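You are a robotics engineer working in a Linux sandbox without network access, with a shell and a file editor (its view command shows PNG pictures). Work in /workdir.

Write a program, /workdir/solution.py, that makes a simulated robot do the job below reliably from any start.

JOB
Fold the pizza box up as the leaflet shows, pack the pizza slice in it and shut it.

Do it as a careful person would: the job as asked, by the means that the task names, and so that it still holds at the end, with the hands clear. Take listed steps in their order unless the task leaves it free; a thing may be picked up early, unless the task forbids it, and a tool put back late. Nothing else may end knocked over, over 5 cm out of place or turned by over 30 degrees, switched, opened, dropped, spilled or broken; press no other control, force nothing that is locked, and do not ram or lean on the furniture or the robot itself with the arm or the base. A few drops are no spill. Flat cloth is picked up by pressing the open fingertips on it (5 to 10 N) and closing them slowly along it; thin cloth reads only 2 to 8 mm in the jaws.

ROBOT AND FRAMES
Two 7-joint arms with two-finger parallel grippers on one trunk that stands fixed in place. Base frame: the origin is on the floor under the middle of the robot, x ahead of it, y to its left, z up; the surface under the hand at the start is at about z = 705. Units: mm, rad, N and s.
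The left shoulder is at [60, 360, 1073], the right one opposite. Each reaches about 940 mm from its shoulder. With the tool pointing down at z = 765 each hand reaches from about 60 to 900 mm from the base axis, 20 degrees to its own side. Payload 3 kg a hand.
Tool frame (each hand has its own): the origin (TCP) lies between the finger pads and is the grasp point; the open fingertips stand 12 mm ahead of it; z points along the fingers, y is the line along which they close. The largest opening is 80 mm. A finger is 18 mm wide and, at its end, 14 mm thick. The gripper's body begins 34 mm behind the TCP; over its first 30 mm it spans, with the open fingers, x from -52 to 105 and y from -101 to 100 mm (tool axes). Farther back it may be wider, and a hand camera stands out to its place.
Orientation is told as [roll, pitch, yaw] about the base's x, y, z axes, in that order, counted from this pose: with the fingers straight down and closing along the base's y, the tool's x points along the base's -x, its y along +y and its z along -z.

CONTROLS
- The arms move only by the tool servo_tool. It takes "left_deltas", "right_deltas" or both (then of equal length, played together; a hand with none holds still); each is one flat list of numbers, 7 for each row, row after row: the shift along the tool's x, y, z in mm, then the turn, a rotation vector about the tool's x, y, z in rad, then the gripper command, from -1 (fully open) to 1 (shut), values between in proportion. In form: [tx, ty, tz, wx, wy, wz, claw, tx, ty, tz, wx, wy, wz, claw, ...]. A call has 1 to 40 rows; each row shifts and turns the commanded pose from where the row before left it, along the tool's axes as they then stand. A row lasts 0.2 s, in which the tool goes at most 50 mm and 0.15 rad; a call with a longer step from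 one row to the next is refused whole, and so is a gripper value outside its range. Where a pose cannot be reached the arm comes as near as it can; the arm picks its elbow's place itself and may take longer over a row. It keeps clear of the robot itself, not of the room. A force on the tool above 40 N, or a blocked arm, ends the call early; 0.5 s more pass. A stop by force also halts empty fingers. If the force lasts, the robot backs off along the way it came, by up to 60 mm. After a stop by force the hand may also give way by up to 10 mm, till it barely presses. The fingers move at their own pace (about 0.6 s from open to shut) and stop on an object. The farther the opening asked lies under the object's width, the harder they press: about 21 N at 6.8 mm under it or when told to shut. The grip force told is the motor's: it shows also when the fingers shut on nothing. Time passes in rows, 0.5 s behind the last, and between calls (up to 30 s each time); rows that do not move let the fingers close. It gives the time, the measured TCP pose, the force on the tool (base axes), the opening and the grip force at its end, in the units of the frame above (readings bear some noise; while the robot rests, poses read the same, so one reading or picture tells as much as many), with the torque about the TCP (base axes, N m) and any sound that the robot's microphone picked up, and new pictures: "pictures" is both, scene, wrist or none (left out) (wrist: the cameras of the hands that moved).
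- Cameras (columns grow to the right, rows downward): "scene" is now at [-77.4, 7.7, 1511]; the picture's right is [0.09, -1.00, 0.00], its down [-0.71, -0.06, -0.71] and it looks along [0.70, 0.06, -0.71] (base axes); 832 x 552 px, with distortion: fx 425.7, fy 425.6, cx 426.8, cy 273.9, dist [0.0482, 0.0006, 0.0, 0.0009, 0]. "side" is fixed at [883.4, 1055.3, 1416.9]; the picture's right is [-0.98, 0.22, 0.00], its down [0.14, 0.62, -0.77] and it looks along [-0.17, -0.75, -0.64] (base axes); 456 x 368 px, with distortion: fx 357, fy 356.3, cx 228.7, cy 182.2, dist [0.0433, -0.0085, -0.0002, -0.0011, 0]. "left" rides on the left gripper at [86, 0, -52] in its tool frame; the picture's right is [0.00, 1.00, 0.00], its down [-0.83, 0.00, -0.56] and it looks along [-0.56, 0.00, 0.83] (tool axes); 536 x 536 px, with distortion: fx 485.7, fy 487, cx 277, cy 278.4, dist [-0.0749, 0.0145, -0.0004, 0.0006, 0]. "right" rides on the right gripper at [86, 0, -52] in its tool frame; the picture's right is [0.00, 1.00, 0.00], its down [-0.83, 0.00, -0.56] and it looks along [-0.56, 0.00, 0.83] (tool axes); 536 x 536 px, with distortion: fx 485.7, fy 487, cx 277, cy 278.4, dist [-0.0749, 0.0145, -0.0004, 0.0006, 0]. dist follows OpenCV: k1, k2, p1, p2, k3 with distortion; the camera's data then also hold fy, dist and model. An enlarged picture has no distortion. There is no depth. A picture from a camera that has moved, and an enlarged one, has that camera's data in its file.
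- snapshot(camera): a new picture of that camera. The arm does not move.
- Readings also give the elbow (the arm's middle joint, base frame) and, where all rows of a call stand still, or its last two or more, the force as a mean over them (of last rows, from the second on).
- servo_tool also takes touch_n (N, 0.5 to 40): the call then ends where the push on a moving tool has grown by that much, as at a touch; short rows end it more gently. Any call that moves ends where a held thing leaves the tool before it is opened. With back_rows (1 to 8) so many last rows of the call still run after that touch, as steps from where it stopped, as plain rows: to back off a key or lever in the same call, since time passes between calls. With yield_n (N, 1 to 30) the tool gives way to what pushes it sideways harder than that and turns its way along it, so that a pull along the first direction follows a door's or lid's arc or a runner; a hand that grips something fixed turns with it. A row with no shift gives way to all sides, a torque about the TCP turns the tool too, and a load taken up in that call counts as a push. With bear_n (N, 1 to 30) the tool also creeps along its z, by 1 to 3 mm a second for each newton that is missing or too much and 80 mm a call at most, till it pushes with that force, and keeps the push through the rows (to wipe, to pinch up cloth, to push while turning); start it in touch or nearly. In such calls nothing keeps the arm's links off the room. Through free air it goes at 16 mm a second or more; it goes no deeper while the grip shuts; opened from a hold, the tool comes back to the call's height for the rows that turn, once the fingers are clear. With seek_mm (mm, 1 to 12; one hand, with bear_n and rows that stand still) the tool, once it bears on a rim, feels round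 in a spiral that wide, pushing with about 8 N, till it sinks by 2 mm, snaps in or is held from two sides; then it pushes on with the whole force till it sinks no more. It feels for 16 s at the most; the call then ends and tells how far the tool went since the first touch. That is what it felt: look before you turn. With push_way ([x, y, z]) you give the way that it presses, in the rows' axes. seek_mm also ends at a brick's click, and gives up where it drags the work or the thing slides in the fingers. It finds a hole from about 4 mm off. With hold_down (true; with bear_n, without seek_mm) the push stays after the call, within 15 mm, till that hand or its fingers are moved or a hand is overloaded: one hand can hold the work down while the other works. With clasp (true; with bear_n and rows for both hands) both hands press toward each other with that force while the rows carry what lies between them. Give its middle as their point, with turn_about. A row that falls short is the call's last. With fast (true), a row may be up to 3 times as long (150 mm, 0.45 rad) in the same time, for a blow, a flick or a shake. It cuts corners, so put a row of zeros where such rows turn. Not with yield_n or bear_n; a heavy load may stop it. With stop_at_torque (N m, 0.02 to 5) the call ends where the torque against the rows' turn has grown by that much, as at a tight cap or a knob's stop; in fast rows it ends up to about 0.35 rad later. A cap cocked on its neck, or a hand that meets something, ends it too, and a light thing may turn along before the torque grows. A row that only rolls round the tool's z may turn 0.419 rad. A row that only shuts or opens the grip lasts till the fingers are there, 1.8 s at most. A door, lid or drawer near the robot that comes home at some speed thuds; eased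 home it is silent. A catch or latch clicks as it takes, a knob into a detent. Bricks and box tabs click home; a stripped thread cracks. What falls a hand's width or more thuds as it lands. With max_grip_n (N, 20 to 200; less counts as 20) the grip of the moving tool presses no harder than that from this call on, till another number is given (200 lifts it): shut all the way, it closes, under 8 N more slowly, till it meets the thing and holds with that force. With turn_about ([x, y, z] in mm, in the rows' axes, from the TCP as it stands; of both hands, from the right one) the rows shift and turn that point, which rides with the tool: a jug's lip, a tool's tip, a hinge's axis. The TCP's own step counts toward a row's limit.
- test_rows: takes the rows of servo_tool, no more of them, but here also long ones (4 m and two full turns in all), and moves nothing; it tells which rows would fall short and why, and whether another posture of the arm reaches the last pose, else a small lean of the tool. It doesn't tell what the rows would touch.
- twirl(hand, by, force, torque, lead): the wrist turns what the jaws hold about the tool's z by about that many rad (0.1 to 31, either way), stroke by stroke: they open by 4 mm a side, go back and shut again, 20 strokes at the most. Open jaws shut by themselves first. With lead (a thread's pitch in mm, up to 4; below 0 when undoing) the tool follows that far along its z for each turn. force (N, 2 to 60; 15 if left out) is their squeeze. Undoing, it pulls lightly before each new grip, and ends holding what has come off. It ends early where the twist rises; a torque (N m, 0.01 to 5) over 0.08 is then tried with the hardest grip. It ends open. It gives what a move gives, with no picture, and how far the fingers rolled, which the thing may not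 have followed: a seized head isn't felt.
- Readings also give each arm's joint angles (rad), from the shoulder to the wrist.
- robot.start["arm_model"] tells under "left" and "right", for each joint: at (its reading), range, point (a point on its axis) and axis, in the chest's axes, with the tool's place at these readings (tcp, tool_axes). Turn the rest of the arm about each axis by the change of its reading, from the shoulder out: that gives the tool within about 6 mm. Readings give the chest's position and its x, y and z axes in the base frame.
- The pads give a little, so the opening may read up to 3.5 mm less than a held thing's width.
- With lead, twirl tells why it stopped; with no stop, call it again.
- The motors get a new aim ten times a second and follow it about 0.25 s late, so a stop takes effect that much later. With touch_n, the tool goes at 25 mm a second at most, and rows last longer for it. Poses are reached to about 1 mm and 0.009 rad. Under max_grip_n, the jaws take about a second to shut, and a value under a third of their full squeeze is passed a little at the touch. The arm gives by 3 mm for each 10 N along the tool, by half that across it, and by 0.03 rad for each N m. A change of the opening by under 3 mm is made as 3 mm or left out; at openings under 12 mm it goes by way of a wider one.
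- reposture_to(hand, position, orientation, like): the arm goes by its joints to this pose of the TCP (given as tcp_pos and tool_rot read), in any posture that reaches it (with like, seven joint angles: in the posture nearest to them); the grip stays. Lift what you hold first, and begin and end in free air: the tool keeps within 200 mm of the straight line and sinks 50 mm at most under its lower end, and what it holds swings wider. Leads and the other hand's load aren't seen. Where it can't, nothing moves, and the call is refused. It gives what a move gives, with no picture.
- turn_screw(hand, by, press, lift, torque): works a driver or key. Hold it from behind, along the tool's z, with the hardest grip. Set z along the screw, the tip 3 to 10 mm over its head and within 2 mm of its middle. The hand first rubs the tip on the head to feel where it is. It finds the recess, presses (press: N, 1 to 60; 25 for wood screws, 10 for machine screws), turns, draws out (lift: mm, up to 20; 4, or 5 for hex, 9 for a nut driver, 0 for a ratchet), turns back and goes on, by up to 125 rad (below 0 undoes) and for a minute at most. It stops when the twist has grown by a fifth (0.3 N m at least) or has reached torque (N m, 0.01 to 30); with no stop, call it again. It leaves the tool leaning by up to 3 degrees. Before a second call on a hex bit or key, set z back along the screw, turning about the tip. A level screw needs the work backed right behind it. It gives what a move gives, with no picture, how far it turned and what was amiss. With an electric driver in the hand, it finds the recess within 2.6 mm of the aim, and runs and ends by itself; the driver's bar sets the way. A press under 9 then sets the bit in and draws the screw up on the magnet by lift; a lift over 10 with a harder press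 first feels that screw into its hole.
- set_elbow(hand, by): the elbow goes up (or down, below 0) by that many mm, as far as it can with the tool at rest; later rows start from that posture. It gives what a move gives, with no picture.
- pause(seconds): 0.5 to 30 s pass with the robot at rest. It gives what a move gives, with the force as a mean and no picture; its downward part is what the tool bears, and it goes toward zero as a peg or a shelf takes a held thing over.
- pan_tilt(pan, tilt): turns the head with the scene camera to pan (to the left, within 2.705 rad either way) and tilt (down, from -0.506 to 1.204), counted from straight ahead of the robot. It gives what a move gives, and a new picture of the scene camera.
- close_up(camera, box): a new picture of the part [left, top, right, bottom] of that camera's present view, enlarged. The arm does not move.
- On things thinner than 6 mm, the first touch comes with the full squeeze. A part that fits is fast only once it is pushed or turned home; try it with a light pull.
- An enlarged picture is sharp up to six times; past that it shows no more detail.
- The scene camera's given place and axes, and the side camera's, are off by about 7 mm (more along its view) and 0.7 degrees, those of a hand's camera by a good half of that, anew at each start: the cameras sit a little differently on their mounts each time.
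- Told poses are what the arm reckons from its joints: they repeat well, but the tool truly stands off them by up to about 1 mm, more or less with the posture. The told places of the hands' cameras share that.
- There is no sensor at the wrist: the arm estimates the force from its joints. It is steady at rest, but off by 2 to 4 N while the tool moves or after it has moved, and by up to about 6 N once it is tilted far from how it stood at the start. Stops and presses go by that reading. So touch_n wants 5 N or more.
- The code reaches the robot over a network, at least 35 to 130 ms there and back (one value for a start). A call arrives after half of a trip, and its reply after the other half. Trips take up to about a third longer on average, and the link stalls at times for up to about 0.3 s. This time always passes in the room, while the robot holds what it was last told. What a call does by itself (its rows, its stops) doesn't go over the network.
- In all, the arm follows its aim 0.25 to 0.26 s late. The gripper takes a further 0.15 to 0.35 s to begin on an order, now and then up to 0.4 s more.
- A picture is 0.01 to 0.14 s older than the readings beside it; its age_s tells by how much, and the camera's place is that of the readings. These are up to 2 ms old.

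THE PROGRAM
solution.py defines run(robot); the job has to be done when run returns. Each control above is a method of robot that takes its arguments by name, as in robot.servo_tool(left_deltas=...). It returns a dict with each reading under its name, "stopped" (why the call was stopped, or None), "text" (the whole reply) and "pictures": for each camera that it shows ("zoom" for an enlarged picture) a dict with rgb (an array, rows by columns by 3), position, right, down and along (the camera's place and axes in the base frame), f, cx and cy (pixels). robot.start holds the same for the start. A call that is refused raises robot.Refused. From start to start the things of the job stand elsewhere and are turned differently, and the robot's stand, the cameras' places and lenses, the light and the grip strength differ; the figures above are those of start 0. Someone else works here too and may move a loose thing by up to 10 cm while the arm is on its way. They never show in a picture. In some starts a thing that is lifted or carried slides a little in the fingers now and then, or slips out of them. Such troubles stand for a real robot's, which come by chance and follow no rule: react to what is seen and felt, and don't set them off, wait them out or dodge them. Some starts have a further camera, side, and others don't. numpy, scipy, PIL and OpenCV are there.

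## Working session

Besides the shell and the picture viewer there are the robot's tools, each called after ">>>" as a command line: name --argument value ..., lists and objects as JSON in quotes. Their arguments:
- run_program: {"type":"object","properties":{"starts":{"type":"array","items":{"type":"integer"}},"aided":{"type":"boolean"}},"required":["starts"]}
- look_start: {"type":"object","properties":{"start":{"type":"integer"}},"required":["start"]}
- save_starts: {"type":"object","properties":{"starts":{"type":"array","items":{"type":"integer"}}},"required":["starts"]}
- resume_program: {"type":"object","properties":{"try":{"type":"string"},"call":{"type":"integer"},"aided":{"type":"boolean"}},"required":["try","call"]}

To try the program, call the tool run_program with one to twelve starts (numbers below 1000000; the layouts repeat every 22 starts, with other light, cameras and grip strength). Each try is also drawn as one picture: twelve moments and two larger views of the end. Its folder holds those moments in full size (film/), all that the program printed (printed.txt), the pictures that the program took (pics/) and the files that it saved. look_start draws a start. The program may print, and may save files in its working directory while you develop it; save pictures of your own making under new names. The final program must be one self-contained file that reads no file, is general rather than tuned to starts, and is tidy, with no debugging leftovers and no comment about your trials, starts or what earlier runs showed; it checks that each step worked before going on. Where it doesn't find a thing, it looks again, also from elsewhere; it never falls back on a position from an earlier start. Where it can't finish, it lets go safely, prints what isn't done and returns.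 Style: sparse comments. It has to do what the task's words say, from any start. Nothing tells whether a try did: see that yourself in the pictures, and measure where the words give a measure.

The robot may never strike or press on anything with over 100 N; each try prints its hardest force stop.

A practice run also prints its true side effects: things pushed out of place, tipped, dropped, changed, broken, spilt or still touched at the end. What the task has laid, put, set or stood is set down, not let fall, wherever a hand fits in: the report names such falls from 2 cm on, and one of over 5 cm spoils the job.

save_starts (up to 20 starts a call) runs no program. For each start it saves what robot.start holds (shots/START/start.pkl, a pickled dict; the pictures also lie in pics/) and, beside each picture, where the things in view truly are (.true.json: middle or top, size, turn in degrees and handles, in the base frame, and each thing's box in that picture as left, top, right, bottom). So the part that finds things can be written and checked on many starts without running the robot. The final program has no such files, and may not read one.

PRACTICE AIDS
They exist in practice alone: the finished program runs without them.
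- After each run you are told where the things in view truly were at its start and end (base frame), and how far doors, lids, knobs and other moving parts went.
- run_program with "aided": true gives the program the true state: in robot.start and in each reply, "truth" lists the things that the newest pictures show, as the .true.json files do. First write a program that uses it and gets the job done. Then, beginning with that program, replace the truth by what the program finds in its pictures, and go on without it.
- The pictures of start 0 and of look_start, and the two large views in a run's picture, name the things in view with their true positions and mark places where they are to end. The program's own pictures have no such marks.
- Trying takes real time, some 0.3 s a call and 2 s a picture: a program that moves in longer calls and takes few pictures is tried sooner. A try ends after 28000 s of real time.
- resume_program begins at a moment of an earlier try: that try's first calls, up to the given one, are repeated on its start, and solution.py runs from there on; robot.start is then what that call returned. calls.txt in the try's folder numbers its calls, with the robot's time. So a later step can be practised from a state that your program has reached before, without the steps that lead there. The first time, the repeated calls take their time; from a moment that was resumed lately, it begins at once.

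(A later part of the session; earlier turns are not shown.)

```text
truly, at the start (base frame, mm): pizza box middle [705.0, 139.0, 706.0], turned 30.0 degrees; pizza slice middle [707.0, -225.0, 726.0], turned -79.0 degrees; pizza box inside top [704.0, 140.0, 708.0], turned 30.0 degrees; pizza plate middle [712.0, -224.0, 714.0], turned -79.0 degrees; pizza box left lid wing middle [521.0, 271.0, 706.0], turned to 0.0 degrees (shut 90.0, open 0.0); pizza box left back ear middle [564.0, 173.0, 706.0], turned to 0.0 degrees (shut 90.0, open 0.0); pizza box lid middle [605.0, 315.0, 706.0], turned to 0.0 degrees (shut 90.0, open 0.0); pizza box back wall middle [654.0, 229.0, 706.0], turned to -0.0 degrees (shut 90.0, open 0.0); pizza box left side middle [613.0, 86.0, 706.0], turned to -0.0 degrees (shut 90.0, open 0.0); pizza box lid flap middle [558.0, 396.0, 706.0], turned to 0.0 degrees (shut 90.0, open 0.0); pizza box left front ear middle [663.0, -1.0, 706.0], turned to -0.0 degrees (shut 90.0, open 0.0); pizza box right lid wing middle [685.0, 364.0, 706.0], turned to 0.0 degrees (shut 90.0, open 0.0); pizza box right back ear middle [748.0, 279.0, 706.0], turned to 0.0 degrees (shut 90.0, open 0.0); pizza box inner wall middle [789.0, -8.0, 706.0], turned to -0.0 degrees (shut 90.0, open 0.0); pizza box wall top middle [773.0, 20.0, 706.0], turned to -0.0 degrees (shut 90.0, open 0.0); pizza box right side middle [797.0, 192.0, 706.0], turned to -0.0 degrees (shut 90.0, open 0.0)
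truly, at the end (base frame, mm): pizza box middle [705.0, 139.0, 706.0], turned 30.0 degrees; pizza slice middle [707.0, -225.0, 726.0], turned -79.0 degrees; pizza box inside top [704.0, 140.0, 708.0], turned 30.0 degrees; pizza plate middle [712.0, -224.0, 714.0], turned -79.0 degrees; pizza box left lid wing middle [521.0, 271.0, 706.0], turned to 0.0 degrees (shut 90.0, open 0.0); pizza box left back ear middle [564.0, 173.0, 706.0], turned to 0.0 degrees (shut 90.0, open 0.0); pizza box lid middle [605.0, 315.0, 706.0], turned to 0.0 degrees (shut 90.0, open 0.0); pizza box back wall middle [654.0, 229.0, 706.0], turned to -0.0 degrees (shut 90.0, open 0.0); pizza box left side middle [613.0, 86.0, 706.0], turned to -0.0 degrees (shut 90.0, open 0.0); pizza box lid flap middle [558.0, 396.0, 706.0], turned to 0.0 degrees (shut 90.0, open 0.0); pizza box left front ear middle [663.0, -1.0, 706.0], turned to -0.0 degrees (shut 90.0, open 0.0); pizza box right lid wing middle [685.0, 364.0, 706.0], turned to 0.0 degrees (shut 90.0, open 0.0); pizza box right back ear middle [748.0, 279.0, 706.0], turned to 0.0 degrees (shut 90.0, open 0.0); pizza box inner wall middle [789.0, -8.0, 706.0], turned to -0.0 degrees (shut 90.0, open 0.0); pizza box wall top middle [773.0, 20.0, 706.0], turned to -0.0 degrees (shut 90.0, open 0.0); pizza box right side middle [797.0, 192.0, 706.0], turned to -0.0 degrees (shut 90.0, open 0.0)
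truly, parts that move: pizza box left lid wing turns from 90 (shut) to 0 (open) degrees: 0 at the start, 0 to 0 on the way, 0 at the end; pizza box left back ear turns from 90 (shut) to 0 (open) degrees: 0 at the start, 0 to 0 on the way, 0 at the end; pizza box lid turns from 90 (shut) to 0 (open) degrees: 0 at the start, 0 to 0 on the way, 0 at the end; pizza box back wall turns from 90 (shut) to 0 (open) degrees: -0 at the start, -0 to -0 on the way, -0 at the end; pizza box left side turns from 90 (shut) to 0 (open) degrees: -0 at the start, -0 to -0 on the way, -0 at the end; pizza box lid flap turns from 90 (shut) to 0 (open) degrees: 0 at the start, 0 to 0 on the way, 0 at the end; pizza box left front ear turns from 90 (shut) to 0 (open) degrees: -0 at the start, -0 to -0 on the way, -0 at the end; pizza box right lid wing turns from 90 (shut) to 0 (open) degrees: 0 at the start, 0 to 0 on the way, 0 at the end

[0] Traceback (most recent call last):
  File "<frozen runpy>", line 203, in _run_module_as_main
  File "<frozen runpy>", line 88, in _run_code
  File "solution.py", line 1041, in run
    if not attempt(job, step):
           ~~~~~~~^^^^^^^^^^^
  File "solution.py", line 1030, in attempt
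    step()
    ~~~~^^
  File "solution.py", line 1094, in g
    f()
    ~^^
  File "solution.py", line 1113, in survey
    super().survey(); T=true_state(s.now)[0]; print('edge',round(s.edge),'plate',s.plate.round(),T.get('pizza plate',{}).get('centre'),end=' ')
    ~~~~~~~~~~~~~~^^
  File "solution.py", line 618, in survey
    if not self.locate(self.view('left'), PANELS, 170):
                       ~~~~~~~~~^^^^^^^^
  File "solution.py", line 1098, in view
    v=super().view(hand); s.k+=1; T,a,p=true_state(s.now)
  File "solution.py", line 580, in view
    self.now = self.robot.snapshot(camera=hand)
               ~~~~~~~~~~~~~~~~~~~^^^^^^^^^^^^^
  File "solution.py", line 1080, in call
    s.note(s.n,r['t'],name[:4],'<'.join(N[:2]),*[f"{h[0]} tip {f1(frame(j.pose)[0].T@(vec(*r[h+'_tcp_pos'])+Rotation.from_euler('xyz',r[h+'_tool_rot']).as_matrix()@DOWN@TIP-frame(j.pose)[1]))} F {f1(frame(j.pose)[0].T@r[h+'_contact_force'])} g {r[h+'_finger_gap']}" for h in hs],*[f'{n}={v:.0f}' for n,v in new.items()],'' if p is None else '@'+f1(p),'!'+ex[:150] if ex.strip() and name!='snapshot' else '')
               ~^^^^^
KeyError: 't'

start 64: the program crashed; ended at 0 s after 1 calls; force stops 0; side effects: none; picture: runs/044_start64/film.png
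truly, at the start (base frame, mm): pizza box middle [629.0, 32.0, 706.0], turned -13.0 degrees; pizza slice middle [638.0, -280.0, 726.0], turned -95.0 degrees; pizza box inside top [630.0, 33.0, 708.0], turned -13.0 degrees; pizza plate middle [643.0, -280.0, 714.0], turned -95.0 degrees; pizza box back wall middle [652.0, 133.0, 706.0], turned to -0.0 degrees (shut 90.0, open 0.0); pizza box inner wall middle [592.0, -133.0, 706.0], turned to -0.0 degrees (shut 90.0, open 0.0); pizza box left back ear middle [548.0, 153.0, 706.0], turned to 0.0 degrees (shut 90.0, open 0.0); pizza box lid middle [674.0, 229.0, 706.0], turned to 0.0 degrees (shut 90.0, open 0.0); pizza box left side middle [526.0, 55.0, 706.0], turned to -0.0 degrees (shut 90.0, open 0.0); pizza box wall top middle [599.0, -102.0, 706.0], turned to -0.0 degrees (shut 90.0, open 0.0); pizza box left lid wing middle [583.0, 253.0, 706.0], turned to 0.0 degrees (shut 90.0, open 0.0); pizza box right back ear middle [755.0, 106.0, 706.0], turned to 0.0 degrees (shut 90.0, open 0.0); pizza box right side middle [733.0, 8.0, 706.0], turned to -0.0 degrees (shut 90.0, open 0.0); pizza box front wall middle [606.0, -69.0, 706.0], turned to -0.0 degrees (shut 90.0, open 0.0); pizza box right lid wing middle [767.0, 212.0, 706.0], turned to 0.0 degrees (shut 90.0, open 0.0); pizza box left front ear middle [504.0, -43.0, 706.0], turned to -0.0 degrees (shut 90.0, open 0.0)
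truly, at the end (base frame, mm): pizza box middle [629.0, 32.0, 706.0], turned -13.0 degrees; pizza slice middle [638.0, -280.0, 726.0], turned -95.0 degrees; pizza box inside top [630.0, 33.0, 708.0], turned -13.0 degrees; pizza plate middle [643.0, -280.0, 714.0], turned -95.0 degrees; pizza box back wall middle [652.0, 133.0, 706.0], turned to -0.0 degrees (shut 90.0, open 0.0); pizza box inner wall middle [592.0, -133.0, 706.0], turned to -0.0 degrees (shut 90.0, open 0.0); pizza box left back ear middle [548.0, 153.0, 706.0], turned to 0.0 degrees (shut 90.0, open 0.0); pizza box left side middle [526.0, 55.0, 706.0], turned to -0.0 degrees (shut 90.0, open 0.0); pizza box lid middle [674.0, 229.0, 706.0], turned to 0.0 degrees (shut 90.0, open 0.0); pizza box wall top middle [599.0, -102.0, 706.0], turned to -0.0 degrees (shut 90.0, open 0.0); pizza box left lid wing middle [583.0, 253.0, 706.0], turned to 0.0 degrees (shut 90.0, open 0.0); pizza box right back ear middle [755.0, 106.0, 706.0], turned to 0.0 degrees (shut 90.0, open 0.0); pizza box right side middle [733.0, 8.0, 706.0], turned to -0.0 degrees (shut 90.0, open 0.0); pizza box front wall middle [606.0, -69.0, 706.0], turned to -0.0 degrees (shut 90.0, open 0.0); pizza box right lid wing middle [767.0, 212.0, 706.0], turned to 0.0 degrees (shut 90.0, open 0.0); pizza box left front ear middle [504.0, -43.0, 706.0], turned to -0.0 degrees (shut 90.0, open 0.0)
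truly, parts that move: pizza box back wall turns from 90 (shut) to 0 (open) degrees: -0 at the start, -0 to -0 on the way, -0 at the end; pizza box inner wall turns from 90 (shut) to 0 (open) degrees: -0 at the start, -0 to -0 on the way, -0 at the end; pizza box left back ear turns from 90 (shut) to 0 (open) degrees: 0 at the start, 0 to 0 on the way, 0 at the end; pizza box lid turns from 90 (shut) to 0 (open) degrees: 0 at the start, 0 to 0 on the way, 0 at the end; pizza box left side turns from 90 (shut) to 0 (open) degrees: -0 at the start, -0 to -0 on the way, -0 at the end; pizza box wall top turns from 90 (shut) to 0 (open) degrees: -0 at the start, -0 to -0 on the way, -0 at the end; pizza box left lid wing turns from 90 (shut) to 0 (open) degrees: 0 at the start, 0 to 0 on the way, 0 at the end; pizza box right back ear turns from 90 (shut) to 0 (open) degrees: 0 at the start, 0 to 0 on the way, 0 at the end

[0] Traceback (most recent call last):
  File "<frozen runpy>", line 203, in _run_module_as_main
  File "<frozen runpy>", line 88, in _run_code
  File "solution.py", line 1041, in run
    if not attempt(job, step):
           ~~~~~~~^^^^^^^^^^^
  File "solution.py", line 1030, in attempt
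    step()
    ~~~~^^
  File "solution.py", line 1094, in g
    f()
    ~^^
  File "solution.py", line 1113, in survey
    super().survey(); T=true_state(s.now)[0]; print('edge',round(s.edge),'plate',s.plate.round(),T.get('pizza plate',{}).get('centre'),end=' ')
    ~~~~~~~~~~~~~~^^
  File "solution.py", line 618, in survey
    if not self.locate(self.view('left'), PANELS, 170):
                       ~~~~~~~~~^^^^^^^^
  File "solution.py", line 1098, in view
    v=super().view(hand); s.k+=1; T,a,p=true_state(s.now)
  File "solution.py", line 580, in view
    self.now = self.robot.snapshot(camera=hand)
               ~~~~~~~~~~~~~~~~~~~^^^^^^^^^^^^^
  File "solution.py", line 1080, in call
    s.note(s.n,r['t'],name[:4],'<'.join(N[:2]),*[f"{h[0]} tip {f1(frame(j.pose)[0].T@(vec(*r[h+'_tcp_pos'])+Rotation.from_euler('xyz',r[h+'_tool_rot']).as_matrix()@DOWN@TIP-frame(j.pose)[1]))} F {f1(frame(j.pose)[0].T@r[h+'_contact_force'])} g {r[h+'_finger_gap']}" for h in hs],*[f'{n}={v:.0f}' for n,v in new.items()],'' if p is None else '@'+f1(p),'!'+ex[:150] if ex.strip() and name!='snapshot' else '')
               ~^^^^^
KeyError: 't'
```

```bash
cd /workdir; cat src/mk; wc -l src/*.py; cat src/a_model.py; cat src/b_vision.py
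```

```text
#!/bin/bash
cd /workdir/src; cat a_model.py b_vision.py c_rig.py d_job.py $(for x in "$@"; do echo $x.py; done) > ../solution.py; python3 -m py_compile ../solution.py
   99 src/a_model.py
  197 src/b_vision.py
  191 src/c_rig.py
  561 src/d_job.py
   67 src/dbg.py
   68 src/t.py
 1183 total
"""Fold the pizza box as the leaflet shows, pack the slice in it and shut it.

Box frame: origin under the middle of the bottom, u across the box (away from the robot),
v toward the lid, z up from the table. Lengths in mm, angles in degrees.
"""
from typing import NamedTuple

import cv2
import numpy as np
from scipy.ndimage import map_coordinates
from scipy.optimize import least_squares
from scipy.spatial.transform import Rotation

TABLE = 705.0
HANDS = ('left', 'right')
SHOULDER = {'left': np.array([60.0, 360.0]), 'right': np.array([60.0, -360.0])}
DOWN = np.diag([-1.0, 1.0, -1.0])
U, V, Z = np.eye(3)
PLATE_RADIUS, PLATE_FLOOR = 85, 5
SLICE_TOP, SAUCE_OFFSET = 30, 5.5


class Trouble(Exception):
    """A step did not come out as it should."""


def vec(*x):
    return np.array(x, float)


def sin(a):
    return np.sin(np.radians(a))


def cos(a):
    return np.cos(np.radians(a))


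def turn(*w):
    return Rotation.from_rotvec(w, degrees=True).as_matrix()


def ori(yaw, lean_u=0, lean_v=0):
    """Fingers down and turned by yaw, then the wrist leaned toward +u and +v."""
    return turn(-lean_v, lean_u, 0) @ turn(0, 0, yaw) @ DOWN


def frame(pose):
    """Axes and origin of a thing that lies on the table at (x, y, yaw)."""
    return turn(0, 0, pose[2]), vec(pose[0], pose[1], TABLE)


# ---------------------------------------------------------------- the blank

def both_halves(half):
    return half + [(-u, v) for u, v in half[::-1]]


def blank_panels():
    """name: (parent, point on the crease, way from the crease to the free edge, outline)"""
    panels = {
        'base': (None, None, None, both_halves([(76.5, -74.1), (76.5, 74.1)])),
        'front': ('base', (0, -74.1), (0, -1), both_halves([(76.5, -133), (76.5, -74.1)])),
        'top': ('front', (0, -133), (0, -1), both_halves([(72, -140), (72, -133)])),
        'inner': ('top', (0, -140), (0, -1), both_halves(
            [(22.5, -197.5), (24.5, -200), (54, -200), (56, -197.5), (69, -197.5), (72, -140)])),
        'back': ('base', (0, 74.1), (0, 1), both_halves([(76.5, 74.1), (76.5, 133)])),
        'lid': ('back', (0, 133), (0, 1), both_halves([(72, 133), (72, 271)])),
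        'flap': ('lid', (0, 271), (0, 1), both_halves([(67, 271), (56, 320.5)]))}
    side = [(76.5, -70.7), (135.8, -70.7), (135.8, 70.7), (76.5, 70.7)]
    ear = [(79, 70.7), (134, 70.7), (134, 111), (124.5, 130.3), (79, 130.3)]
    wing = [(72, 139), (80, 141), (89, 147), (99, 158), (110, 175), (120, 194), (120, 245), (72, 264)]
    for name, k in (('near', -1), ('far', 1)):
        panels[name] = ('base', (k * 76.5, 0), (k, 0), [(k * u, v) for u, v in side])
        panels[name + '_wing'] = ('lid', (k * 72, 202), (k, 0), [(k * u, v) for u, v in wing])
        for end, j in (('_front', -1), ('_back', 1)):
            panels[name + end] = (name, (k * 106, j * 70.7), (0, j), [(k * u, j * v) for u, v in ear])
    return panels


PANELS = blank_panels()


def placed(name, folds):
    """Rotation and shift that take a panel from the flat blank to its folded place."""
    parent, hinge, way, _ = PANELS[name]
    if parent is None:
        return np.eye(3), np.zeros(3)
    R, t = placed(parent, folds)
    hinge = vec(*hinge, 1.5)
    Q = turn(*np.cross(vec(*way, 0), Z) * folds.get(name, 0))
    return R @ Q, t + R @ (hinge - Q @ hinge)



def family(names):
    """These panels and all that hang on them."""
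    children = [name for name, panel in PANELS.items() if panel[0] in names]
    return set(names) | (family(children) if children else set())

# ---------------------------------------------------------------- seeing

class View:
    """A wrist picture without distortion; mount is the camera's offset from its told place."""

    def __init__(self, picture, hand, mount=np.zeros(6)):
        f, fy = picture['f'], picture.get('fy', picture['f'])
        self.K = np.array([[f, 0, picture['cx']], [0, fy, picture['cy']], [0, 0, 1.0]])
        self.rgb = cv2.undistort(np.ascontiguousarray(picture['rgb']), self.K,
                                 np.array(picture.get('dist', np.zeros(5)), float)).astype(np.float32)
        self.axes = np.array([picture[k] for k in ('right', 'down', 'along')], float).T
        self.place = np.array(picture['position'], float)
        self.hand, self.mount = hand, mount
        soft = np.log(cv2.GaussianBlur(self.rgb, (0, 0), 0.8) + 8)
        self.red = soft[..., 0] - soft[..., 1]
        rows, cols = self.red.shape
        self.free = np.zeros((rows, cols), np.uint8)
        self.free[6:-6, 6:-6] = 1
        self.free[int(0.77 * rows):, :int(0.21 * cols)] = 0
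        self.free[int(0.77 * rows):, int(0.82 * cols):] = 0

    def eye(self):
        return self.place + self.axes @ self.mount[:3]

    def project(self, points):
        d = (points - self.eye()) @ (self.axes @ turn(*self.mount[3:])) @ self.K.T
        return d[..., :2] / np.maximum(d[..., 2:], 1)

    def sees(self, px):
        return sample(self.free, px, 0) > 0

    def plan(self, height, cell):
        """The picture laid on a level plane, rows along x; also which cells it shows, and their places."""
        gaze = self.axes[:, 2]
        middle = self.eye() + gaze * (TABLE + height - self.eye()[2]) / gaze[2]
        steps = np.arange(-300, 300, cell)
        grid = np.stack(np.meshgrid(steps, steps, [0], indexing='ij'), -1)[:, :, 0] + middle
        px = self.project(grid).astype(np.float32)
        return cv2.remap(self.rgb, px[..., 0], px[..., 1], cv2.INTER_LINEAR), self.sees(px), grid[..., :2]


def sample(image, px, order=1):
    return map_coordinates(image, [px[..., 1], px[..., 0]], order=order, mode='nearest')


def on_table(pose, points):
    B, o = frame(pose)
    return points @ B.T + o


def outline(view, pose, folds, only=PANELS):
    """Points of the box's silhouette in the box frame, each with a way along and out of its edge."""
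    B, o = frame(pose)
    eye = B.T @ (view.eye() - o)
    mask = np.zeros(view.red.shape, np.uint8)
    found = []
    for name, (_, _, _, corners) in PANELS.items():
        R, t = placed(name, folds)
        face = 3.0 * ((eye - t) @ R[:, 2] > 1.5)
        corners = np.array([R @ vec(*c, face) + t for c in corners])
        cv2.fillPoly(mask, [np.int32(np.clip(view.project(on_table(pose, corners)), -5e3, 5e3))], 1)
        if name not in only:
            continue
        for a, b in zip(corners, np.roll(corners, -1, 0)):
            length = np.linalg.norm(b - a)
            along = (b - a) / length
            out = np.cross(along, R[:, 2])
            out *= np.sign(out @ (a - corners.mean(0)))
            found += [(a + along * s, along, out) for s in np.arange(3.5, length - 3, 5)]
    edge = np.array(found)
    px, normal = edge_pixels(view, pose, edge)
    return edge[(sample(mask, px + 4 * normal, 0) == 0) & (sample(mask, px + 8 * normal, 0) == 0)]


def edge_pixels(view, pose, edge):
    px, along, out = (view.project(on_table(pose, edge[:, 0] + d)) for d in (0, edge[:, 1], edge[:, 2]))
    normal = (along - px)[:, ::-1] * (1, -1)
    normal /= np.linalg.norm(normal, axis=1)[:, None] + 1e-9
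    return px, normal * np.sign(((out - px) * normal).sum(1))[:, None]


def step_at(view, px, normal, width=2.0):
    """How clearly card inside meets the redder wood outside, from 0 to 1."""
    inside, outside = (sample(view.red, px + s * normal) for s in (-width, width))
    return np.clip((outside - inside) / 0.15, -0.5, 1) * ((inside > -0.08) & (inside < 0.42))


def agreement(view, pose, folds, only=PANELS):
    """The share of the visible silhouette that the picture bears out."""
    px, normal = edge_pixels(view, pose, outline(view, pose, folds, only))
    seen = view.sees(px)
    return (step_at(view, px, normal)[seen] > 0.35).sum() / max(seen.sum(), 40)


def matches(view, pose, edge, reach):
    px, normal = edge_pixels(view, pose, edge)
    s = np.arange(-reach - 2, reach + 2.1, 0.5)
    line = sample(view.red, px[:, None] + s[:, None] * normal[:, None])
    inside, s = line[:, :-8], s[4:-4]
    rise = (line[:, 7:-1] - line[:, 1:-7]) * ((inside > -0.08) & (inside < 0.42))
    best = (np.minimum(rise, 0.3) + 0.05 * rise - 0.03 * (s / reach) ** 2).argmax(1)
    weight = np.clip(rise, 0, None) ** 2 * (np.abs(s - s[best][:, None]) < 1.6)
    hit = px + normal * ((weight @ s) / (weight.sum(1) + 1e-9))[:, None]
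    good = view.sees(px) & (rise[np.arange(len(px)), best] > 0.04)
    return edge[good, 0], hit[good], normal[good]


def fit(views, pose, folds, only=PANELS, mounts=None):
    """Refine the box's pose on its silhouette; with mounts, the cameras' offsets as well."""
    x = np.r_[pose, np.concatenate([mounts[h] for h in HANDS]) if mounts else []]

    def adopt(x):
        if mounts:
            mounts.update(zip(HANDS, x[3:].reshape(2, 6)))
            for view in views:
                view.mount = mounts[view.hand]

    def misfit(x):
        adopt(x)
        gaps = np.concatenate([((view.project(on_table(x, p)) - hit) * n).sum(1)
                               for view, (p, hit, n) in zip(views, pairs)])
        gaps = np.sign(gaps) * np.sqrt(np.log1p((gaps / soft) ** 2)) * soft
        prior = x[3:] / np.tile([2, 2, 2, 0.25, 0.25, 0.25], 2) if mounts else []
        return np.r_[gaps, (x[:3] - pose) * 0.02, prior]

    for reach, soft in ((14, 4), (9, 2), (5, 1), (3, 0.7)):
        pairs = [matches(view, x, outline(view, x, folds, only), reach) for view in views]
        x = least_squares(misfit, x, x_scale='jac', max_nfev=15).x
        adopt(x)
    return x[:3], min(agreement(view, x, folds, only) for view in views)


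def search(view, pose, folds, only=PANELS, span=130, twist=35):
    """The best of the poses within span and twist of a guess, refined."""
    steps = np.arange(-span, span + 1, 6.0)
    shifts = np.stack(np.meshgrid(steps, steps, [0.0]), -1).reshape(-1, 1, 3)
    red = cv2.GaussianBlur(np.clip(view.red, 0, 0.6), (0, 0), 2.5)
    tops = []
    for yaw in pose[2] + np.arange(-twist, twist + 1, 2.5):
        guess = vec(pose[0], pose[1], yaw)
        edge = outline(view, guess, folds, only)[::2]
        a, b = (view.project(on_table(guess, edge[:, 0] + s * edge[:, 2]) + shifts) for s in (-5, 5))
        inside, outside = sample(red, a, 0), sample(red, b, 0)
        score = (np.clip(outside - inside, -0.08, 0.15) * (inside > 0.03) * view.sees(a)).sum(1)
        tops.append((score.max(), guess + shifts[score.argmax(), 0]))
    tops.sort(key=lambda top: -top[0])
    return max((fit([view], guess, folds, only) for _, guess in tops[:2]), key=lambda found: found[1])



def read_angle(view, pose, folds, name, angles):
    """The one of these angles of a panel with which the silhouette fits the picture best."""
    def score(angle):
        px, normal = edge_pixels(view, pose, outline(view, pose, {**folds, name: angle}))
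        return (np.clip(step_at(view, px, normal), 0, 0.7) - 0.35)[view.sees(px)].sum()

    scores = np.array([score(angle) for angle in angles])
    return angles[np.convolve(np.pad(scores, 1, 'edge'), (1, 2, 1), 'valid').argmax()]


def find_slice(view, floor):
    """Middle and heading (tip to crust) of the red-topped wedge that lies at the height floor."""
    rgb, seen, grid = view.plan(floor + SLICE_TOP, 1.0)
    sauce = (np.log(rgb + 8) @ (1, -2, 1) > 0.42) & seen
    sauce = cv2.morphologyEx(np.uint8(sauce), cv2.MORPH_CLOSE, np.ones((3, 3)))
    for contour in cv2.findContours(sauce, cv2.RETR_EXTERNAL, cv2.CHAIN_APPROX_SIMPLE)[0]:
        if not 1300 < cv2.contourArea(contour) < 2700:
            continue
        cells = grid[cv2.fillConvexPoly(np.zeros_like(sauce), cv2.convexHull(contour), 1) > 0]
        middle = cells.mean(0)
        spread, ways = np.linalg.eigh(np.cov(cells.T))
        way = ways[:, 1] * -np.sign((((cells - middle) @ ways[:, 1]) ** 3).sum())
        if 7 < spread[0] ** 0.5 < 12 and 17 < spread[1] ** 0.5 < 25:
            return vec(*middle - SAUCE_OFFSET * way, np.degrees(np.arctan2(way[1], way[0])))
    return None


def find_plate(view, near):
    """Middle of the pale disc at or beside a point."""
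    rgb, seen, grid = view.plan(16, 2.0)
    red = np.where(seen, np.clip(np.log(rgb + 8) @ (1, -1, 0), 0.05, 0.35), 0.2)
    radius = 2 * np.hypot(*np.mgrid[-48:49, -48:49])
    outside, inside = (np.abs(radius - r) < 4 for r in (PLATE_RADIUS + 5, PLATE_RADIUS - 5))
    rim = cv2.filter2D(red, -1, outside / outside.sum() - inside / inside.sum())
    rim[np.linalg.norm(grid - near[:2], axis=-1) > 200] = 0
    return grid.reshape(-1, 2)[rim.argmax()] if rim.max() > 0.12 else None


def find_table_edge(view):
    """The x at which the bright wood of the table begins."""
    rgb, seen, grid = view.plan(0, 2.0)
    rows = seen.sum(1) > 60
    wood = np.array([np.median(row[ok] @ (1, 0, -1)) for row, ok in zip(rgb[rows], seen[rows])])
    rise = (wood[4:] - wood[:-4]) / np.percentile(wood, 80)
    rise[[np.median(wood[:i + 1]) > 0.5 * np.percentile(wood, 80) for i in range(len(rise))]] = 0
    return grid[rows, 0, 0][rise.argmax() + 2] if rise.max() > 0.25 else None
```

```bash
cd /workdir; cat src/c_rig.py; cat src/dbg.py
```

```text
# ---------------------------------------------------------------- moving

TCP, TIP = vec(0, 0, 0), vec(0, 0, 12)
LENS, GAZE = vec(86, 0, -52), vec(-0.56, 0, 0.83)
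OPEN = 80


class Aim(NamedTuple):
    """A pose of the TCP, with the opening to ask for and the length of the rows that lead there."""
    place: np.ndarray
    axes: np.ndarray
    gap: float = None
    step: float = 40

    def but(self, up=0, **changes):
        return self._replace(place=self.place + up * Z, **changes)

    def at_least(self, height):
        return self.but(up=max(0, TABLE + height - self.place[2]), step=40)

    def heading(self, hand):
        """The yaw, counted within the range of that arm's wrist."""
        x, y = self.place[:2] - SHOULDER[hand]
        least = np.degrees(np.arctan2(y, x)) - (225 if hand == 'left' else 135)
        z, w = Rotation.from_matrix(self.axes @ DOWN).as_quat()[2:]
        return (np.degrees(2 * np.arctan2(z, w)) - least) % 360 + least


def twist(start, end):
    return Rotation.from_matrix(start.axes.T @ end.axes).as_rotvec()


def elbow_motion(model, joints, hand):
    """How far the elbow is swung outward, and the joint motion that swings it on with the tool at rest."""
    R, t, points, axes = np.eye(3), np.zeros(3), [], []
    for point, axis, change in zip(np.array(model['point']), np.array(model['axis']), joints - model['at']):
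        points.append(R @ point + t)
        axes.append(R @ axis)
        Q = turn(*axis * np.degrees(change))
        R, t = R @ Q, t + R @ (point - Q @ point)
    points, axes = np.array(points), np.array(axes)
    line, elbow = points[4] - points[0], points[3] - points[0]
    line *= (-1 if hand == 'left' else 1) / np.linalg.norm(line)
    motion = np.linalg.svd(np.c_[np.cross(points, axes) / 300, axes].T)[2][-1]
    shift = motion[:3] @ np.cross(axes[:3], points[3] - points[:3])
    outward = np.cross(line, Z)
    swivel = np.degrees(np.arctan2(elbow @ outward, elbow @ np.cross(outward, line)))
    return swivel, motion * np.sign(shift @ np.cross(line, elbow))


class Rig:
    """Leads the hands along lists of aims, given in the frame of the box."""

    def __init__(self, robot):
        self.robot, self.now = robot, robot.start
        self.pose = None
        self.aim = {hand: self.measured(hand).but(gap=min(self.gap(hand), OPEN)) for hand in HANDS}
        self.strained = set()
        self.swivel = {'left': 36, 'right': 14}
        self.clicks = 0

    def measured(self, hand):
        R = Rotation.from_euler('xyz', self.now[hand + '_tool_rot']).as_matrix() @ DOWN
        return Aim(vec(*self.now[hand + '_tcp_pos']), R)

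    def sync(self, hand):
        self.aim[hand] = self.measured(hand).but(gap=self.aim[hand].gap)

    def gap(self, hand):
        return self.now[hand + '_finger_gap']

    def tip(self, hand, tool=TIP):
        (B, o), now = frame(self.pose), self.measured(hand)
        return B.T @ (now.place + now.axes @ tool - o)

    def force(self, hand):
        return frame(self.pose)[0].T @ self.now[hand + '_contact_force']

    def at(self, point, R, tool=TIP, pose=None, **how):
        """The aim that puts a point of the tool on a point of the box (or of the thing at pose)."""
        B, o = frame(self.pose if pose is None else pose)
        return Aim(o + B @ (point - R @ tool), B @ R, **how)

    def rows(self, hand, way):
        rows = [self.aim[hand]]
        for aim in way:
            last = rows[-1]
            shift, w = aim.place - last.place, twist(last, aim)
            count = np.ceil(max(np.linalg.norm(shift) / aim.step, np.linalg.norm(w) / 0.13, 1) - 1e-6)
            gap = last.gap if aim.gap is None else aim.gap
            rows += [Aim(last.place + s * shift, last.axes @ turn(*np.degrees(s * w)), gap)
                     for s in np.arange(1, count + 1) / count]
        return rows[1:]

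    def play(self, ways, may_slip=False, **options):
        rows = {hand: self.rows(hand, way) for hand, way in ways.items()}
        count = max(map(len, rows.values()))
        for first in range(0, count, 40):
            before, deltas = dict(self.aim), {hand + '_deltas': [] for hand in rows}
            for i in range(first, min(first + 40, count)):
                for hand in rows:
                    last, aim = before[hand], rows[hand][min(i, len(rows[hand]) - 1)]
                    row = *last.axes.T @ (aim.place - last.place), *twist(last, aim), 1 - aim.gap / 40
                    deltas[hand + '_deltas'] += map(float, row)
                    before[hand] = aim
            self.now = self.robot.servo_tool(**deltas, pictures='none', **options)
            self.aim = before
            self.clicks += self.now['text'].count('click')
            short = max(np.linalg.norm(self.measured(hand).place - self.aim[hand].place) for hand in rows)
            stretched = 'out of reach' in self.now['text']
            if self.now['stopped'] or stretched or 'bear_n' in options:
                for hand in rows:
                    self.sync(hand)
                    self.strained.add(hand)
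            if self.now['stopped']:
                if may_slip and 'held thing' in self.now['text']:
                    return
                raise Trouble(self.now['stopped'])
            if stretched and short > 8 and 'bear_n' not in options:
                raise Trouble('the arm does not reach')

    def move(self, hand, *way, **options):
        self.play({hand: way}, **options)

    def pause(self, seconds):
        self.now = self.robot.pause(seconds=seconds)

    def keep_elbow(self, hand):
        """The arms do not avoid each other; with the elbows out, their forearms stay apart."""
        model, joints = self.robot.start['arm_model'][hand], np.array(self.now[hand + '_joint angles'])
        way = self.swivel[hand] - elbow_motion(model, joints, hand)[0]
        if -25 < way < 12 or joints[1] < 0.2:  # drawn in, the shoulder would turn the wrong way round
            return
        low, high = np.array(model['range']).T
        path = []
        for _ in range(120):
            swivel, motion = elbow_motion(model, joints, hand)
            joints = joints + 0.04 * np.sign(way) * motion
            if way * (self.swivel[hand] - swivel) < 0 or (joints < low).any() or (joints > high).any():
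                break
            path.append(joints)
        place = {'position': self.now[hand + '_tcp_pos'], 'orientation': self.now[hand + '_tool_rot']}
        for joints in path[::-20][::-1]:
            self.now = self.robot.reposture_to(hand=hand, like=joints.tolist(), **place)
            self.sync(hand)

    def swing(self, hand, goal, height=150):
        """Up, over and round to above a goal, no lower than height."""
        if hand in self.strained:
            start = self.aim[hand].but(up=25, step=13)
            self.move(hand, start, start.at_least(height))
            self.sync(hand)
        start, goal = self.aim[hand].at_least(height), goal.at_least(height)
        a, b = start.heading(hand), goal.heading(hand)
        between = [Aim(start.place + s * (goal.place - start.place), ori(a + s * (b - a)), goal.gap)
                   for s in np.linspace(0, 1, int(abs(b - a) // 100) + 2)[1:-1]]
        self.move(hand, start, *between, goal)
        if hand in self.strained:
            self.sync(hand)
            self.strained.discard(hand)
        self.keep_elbow(hand)

    def bear(self, hand, force, rows=12, **options):
        self.move(hand, *[self.aim[hand]] * rows, bear_n=force, **options)

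    def bear_down(self, hand, force, stay):
        self.bear(hand, force, 8, hold_down=stay, push_way=(-self.aim[hand].axes[2]).tolist())

    def press(self, hand, point, R, force, gap=OPEN, stay=True):
        """Put the fingertips on the card and bear down."""
        lowest = 8 * abs(R[2, 0]) + (gap / 2 + 13) * abs(R[2, 1])
        spot = self.at(point + lowest * Z, R, gap=gap)
        self.swing(hand, spot.but(up=100))
        self.move(hand, spot.but(up=12, step=25), spot.but(up=1, step=5))
        self.bear_down(hand, force, stay)
        if abs(self.tip(hand)[2] - lowest - point[2]) > 9:
            raise Trouble('the fingers did not come to rest on the card')

    def pinch(self, hand, grip, opening, thickness=(1.2, 5)):
        """Come down astride a standing panel and shut the jaws on it."""
        self.swing(hand, grip.but(up=45, gap=opening), 110)
        self.move(hand, grip.but(up=45, step=40), grip.but(step=20), grip.but(gap=0), max_grip_n=20)
        self.move(hand, *[grip] * 3)
        if not thickness[0] < self.gap(hand) < thickness[1]:
            raise Trouble('the jaws did not close on the card')

    def let_go(self, hand, opening, rise=50):
        here = self.aim[hand].but(gap=opening)
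        self.move(hand, *[here] * 3, here.but(up=rise))


# ================================================================ test only
import pickle, sys
np.set_printoptions(suppress=True)
TRUE={'left side':'near','right side':'far','left front ear':'near_front','left back ear':'near_back','right front ear':'far_front','right back ear':'far_back','front wall':'front','wall top':'top','inner wall':'inner','back wall':'back','lid':'lid','lid flap':'flap','left lid wing':'near_wing','right lid wing':'far_wing'}
OPT=dict(last=99,fix=False,trace=(9,16),state=None)
def true_state(r):
    T={t['name']:t for t in r.get('truth') or []}; a={TRUE[n[10:]]:t['now'] for n,t in T.items() if n[10:] in TRUE and 'now' in t}
    P=[(vec(*PANELS[TRUE[n[10:]]][1]),vec(*t['pivot'][:2])) for n,t in T.items() if n[10:] in TRUE and (TRUE[n[10:]] in('near','far','front','back') or (TRUE[n[10:]] in('lid','flap') and abs(a.get('back',99))+abs(a.get('lid',99))<5))]
    pose=None
    if 'pizza box' in T: P.append((vec(0,0),vec(*T['pizza box']['centre'][:2])))
    if len(P)>1:
        X,Y=np.array([p[0] for p in P]),np.array([p[1] for p in P]); x,y=X-X.mean(0),Y-Y.mean(0)
        w=np.degrees(np.arctan2((x[:,0]*y[:,1]-x[:,1]*y[:,0]).sum(),(x*y).sum())); pose=vec(*Y.mean(0)-turn(0,0,w)[:2,:2]@X.mean(0),w)
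    return T,a,pose
def f1(x): return ','.join(f'{v:.1f}' for v in x)
class Proxy:
    def __init__(s,r): s.r=r; s.start=r.start; s.Refused=r.Refused; s.n=0; s.log=open('log.txt','w'); s.tr=open('trace.txt','w'); s.trace=False; s.said={}
    def note(s,*x): print(*x,file=s.tr,flush=True)
    def __getattr__(s,name):
        def call(**k):
            if s.trace and name=='servo_tool': k['pictures']='both'
            r=getattr(s.r,name)(**k); s.n+=1; s.log.write(r['text']+'\n\n'); s.log.flush()
            f=sys._getframe(1); N=[]
            while f:
                if f.f_code.co_name not in('play','move','<lambda>','attempt','run','<module>','main'): N.append(f.f_code.co_name)
                f=f.f_back
            ex=' | '.join(l for l in r['text'].split('\n') if not l.startswith(('t:','left','right_','right joints','chest','head','stops so')))
            T,a,p=true_state(r); new={n:v for n,v in a.items() if abs(v-s.said.get(n,0))>1.5}; s.said.update(new)
            hs=[h for h in HANDS if h+'_deltas' in k] ; j=s.job
            s.note(s.n,r['t'],name[:4],'<'.join(N[:2]),*[f"{h[0]} tip {f1(frame(j.pose)[0].T@(vec(*r[h+'_tcp_pos'])+Rotation.from_euler('xyz',r[h+'_tool_rot']).as_matrix()@DOWN@TIP-frame(j.pose)[1]))} F {f1(frame(j.pose)[0].T@r[h+'_contact_force'])} g {r[h+'_finger_gap']}" for h in hs],*[f'{n}={v:.0f}' for n,v in new.items()],'' if p is None else '@'+f1(p),'!'+ex[:150] if ex.strip() and name!='snapshot' else '')
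            return r
        return call
class Job(Job):
    def __init__(s,robot):
        robot=Proxy(robot); robot.job=s; super().__init__(robot); s.k=0
        if OPT['state']:
            s.__dict__.update(eval(OPT['state'],dict(array=np.array,np=np))); s.holding=globals().get(s.holding or ''); s.strained=set(HANDS); s.last_look=None
    def steps(s):
        def wrap(i,f):
            def g():
                s.robot.trace=i in OPT['trace']; print(f'\n[{i}]',end=' '); s.robot.note('STEP',i)
                st={k:getattr(s,k) for k in('pose','mounts','folds','sure','plate','edge','swivel','clicks')}; st['holding']=next((k for k,v in globals().items() if v is s.holding and v is not None),None); st['first']=i
                print(i,s.robot.n,s.now['t'],repr(st).replace('\n',''),file=open('states.txt','a'))
                f()
            return g
        return [(n,wrap(i,f)) for i,(n,f) in enumerate(super().steps())][getattr(s,'first',0):OPT['last']+1]
    def view(s,hand):
        v=super().view(hand); s.k+=1; T,a,p=true_state(s.now)
        pickle.dump(dict(pic=s.now['pictures'][hand],hand=hand,mount=s.mounts[hand],pose=s.pose,folds=dict(s.folds),sure=set(s.sure),look=s.last_look,T=T,a=a,p=p,by=sys._getframe(2).f_code.co_name,n=s.robot.n),open(f'v{s.robot.n:03d}.pkl','wb'))
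        return v
    def off(s,p): return f1([*(frame(p)[0].T[:2,:2]@(s.pose-p)[:2]),s.pose[2]-p[2]]) if p is not None else '?'
    def see(s,lookout,**ranges):
        v=super().see(lookout,**ranges); T,a,p=true_state(s.now)
        txt=' '.join(f"{n}={s.folds[n]:.0f}/{a.get(n,-99)+(a.get('inner',0) if n=='top' else 0):.0f}" for n in ranges)+f' ({s.off(p)} q{agreement(v,s.pose,s.folds,s.sure):.2f})'
        print(txt,end=' '); s.robot.note('  SEE',txt)
        if OPT['fix']:
            for n in ranges:
                t=a.get(n,s.folds[n])+(a.get('inner',0) if n=='top' else 0)
                if abs(t-s.folds[n])>4: s.folds[n]=t
            if p is not None and s.mounts['left'].any() and (np.hypot(*(s.pose-p)[:2])>3.5 or abs(s.pose[2]-p[2])>1.2): s.pose=p
        return v
    def survey(s):
        super().survey(); T=true_state(s.now)[0]; print('edge',round(s.edge),'plate',s.plate.round(),T.get('pizza plate',{}).get('centre'),end=' ')
    def calibrate(s):
        super().calibrate(); print('cal',s.off(true_state(s.now)[2]),'at',s.pose.round(),end=' '); s.robot.note(s.mounts)
```

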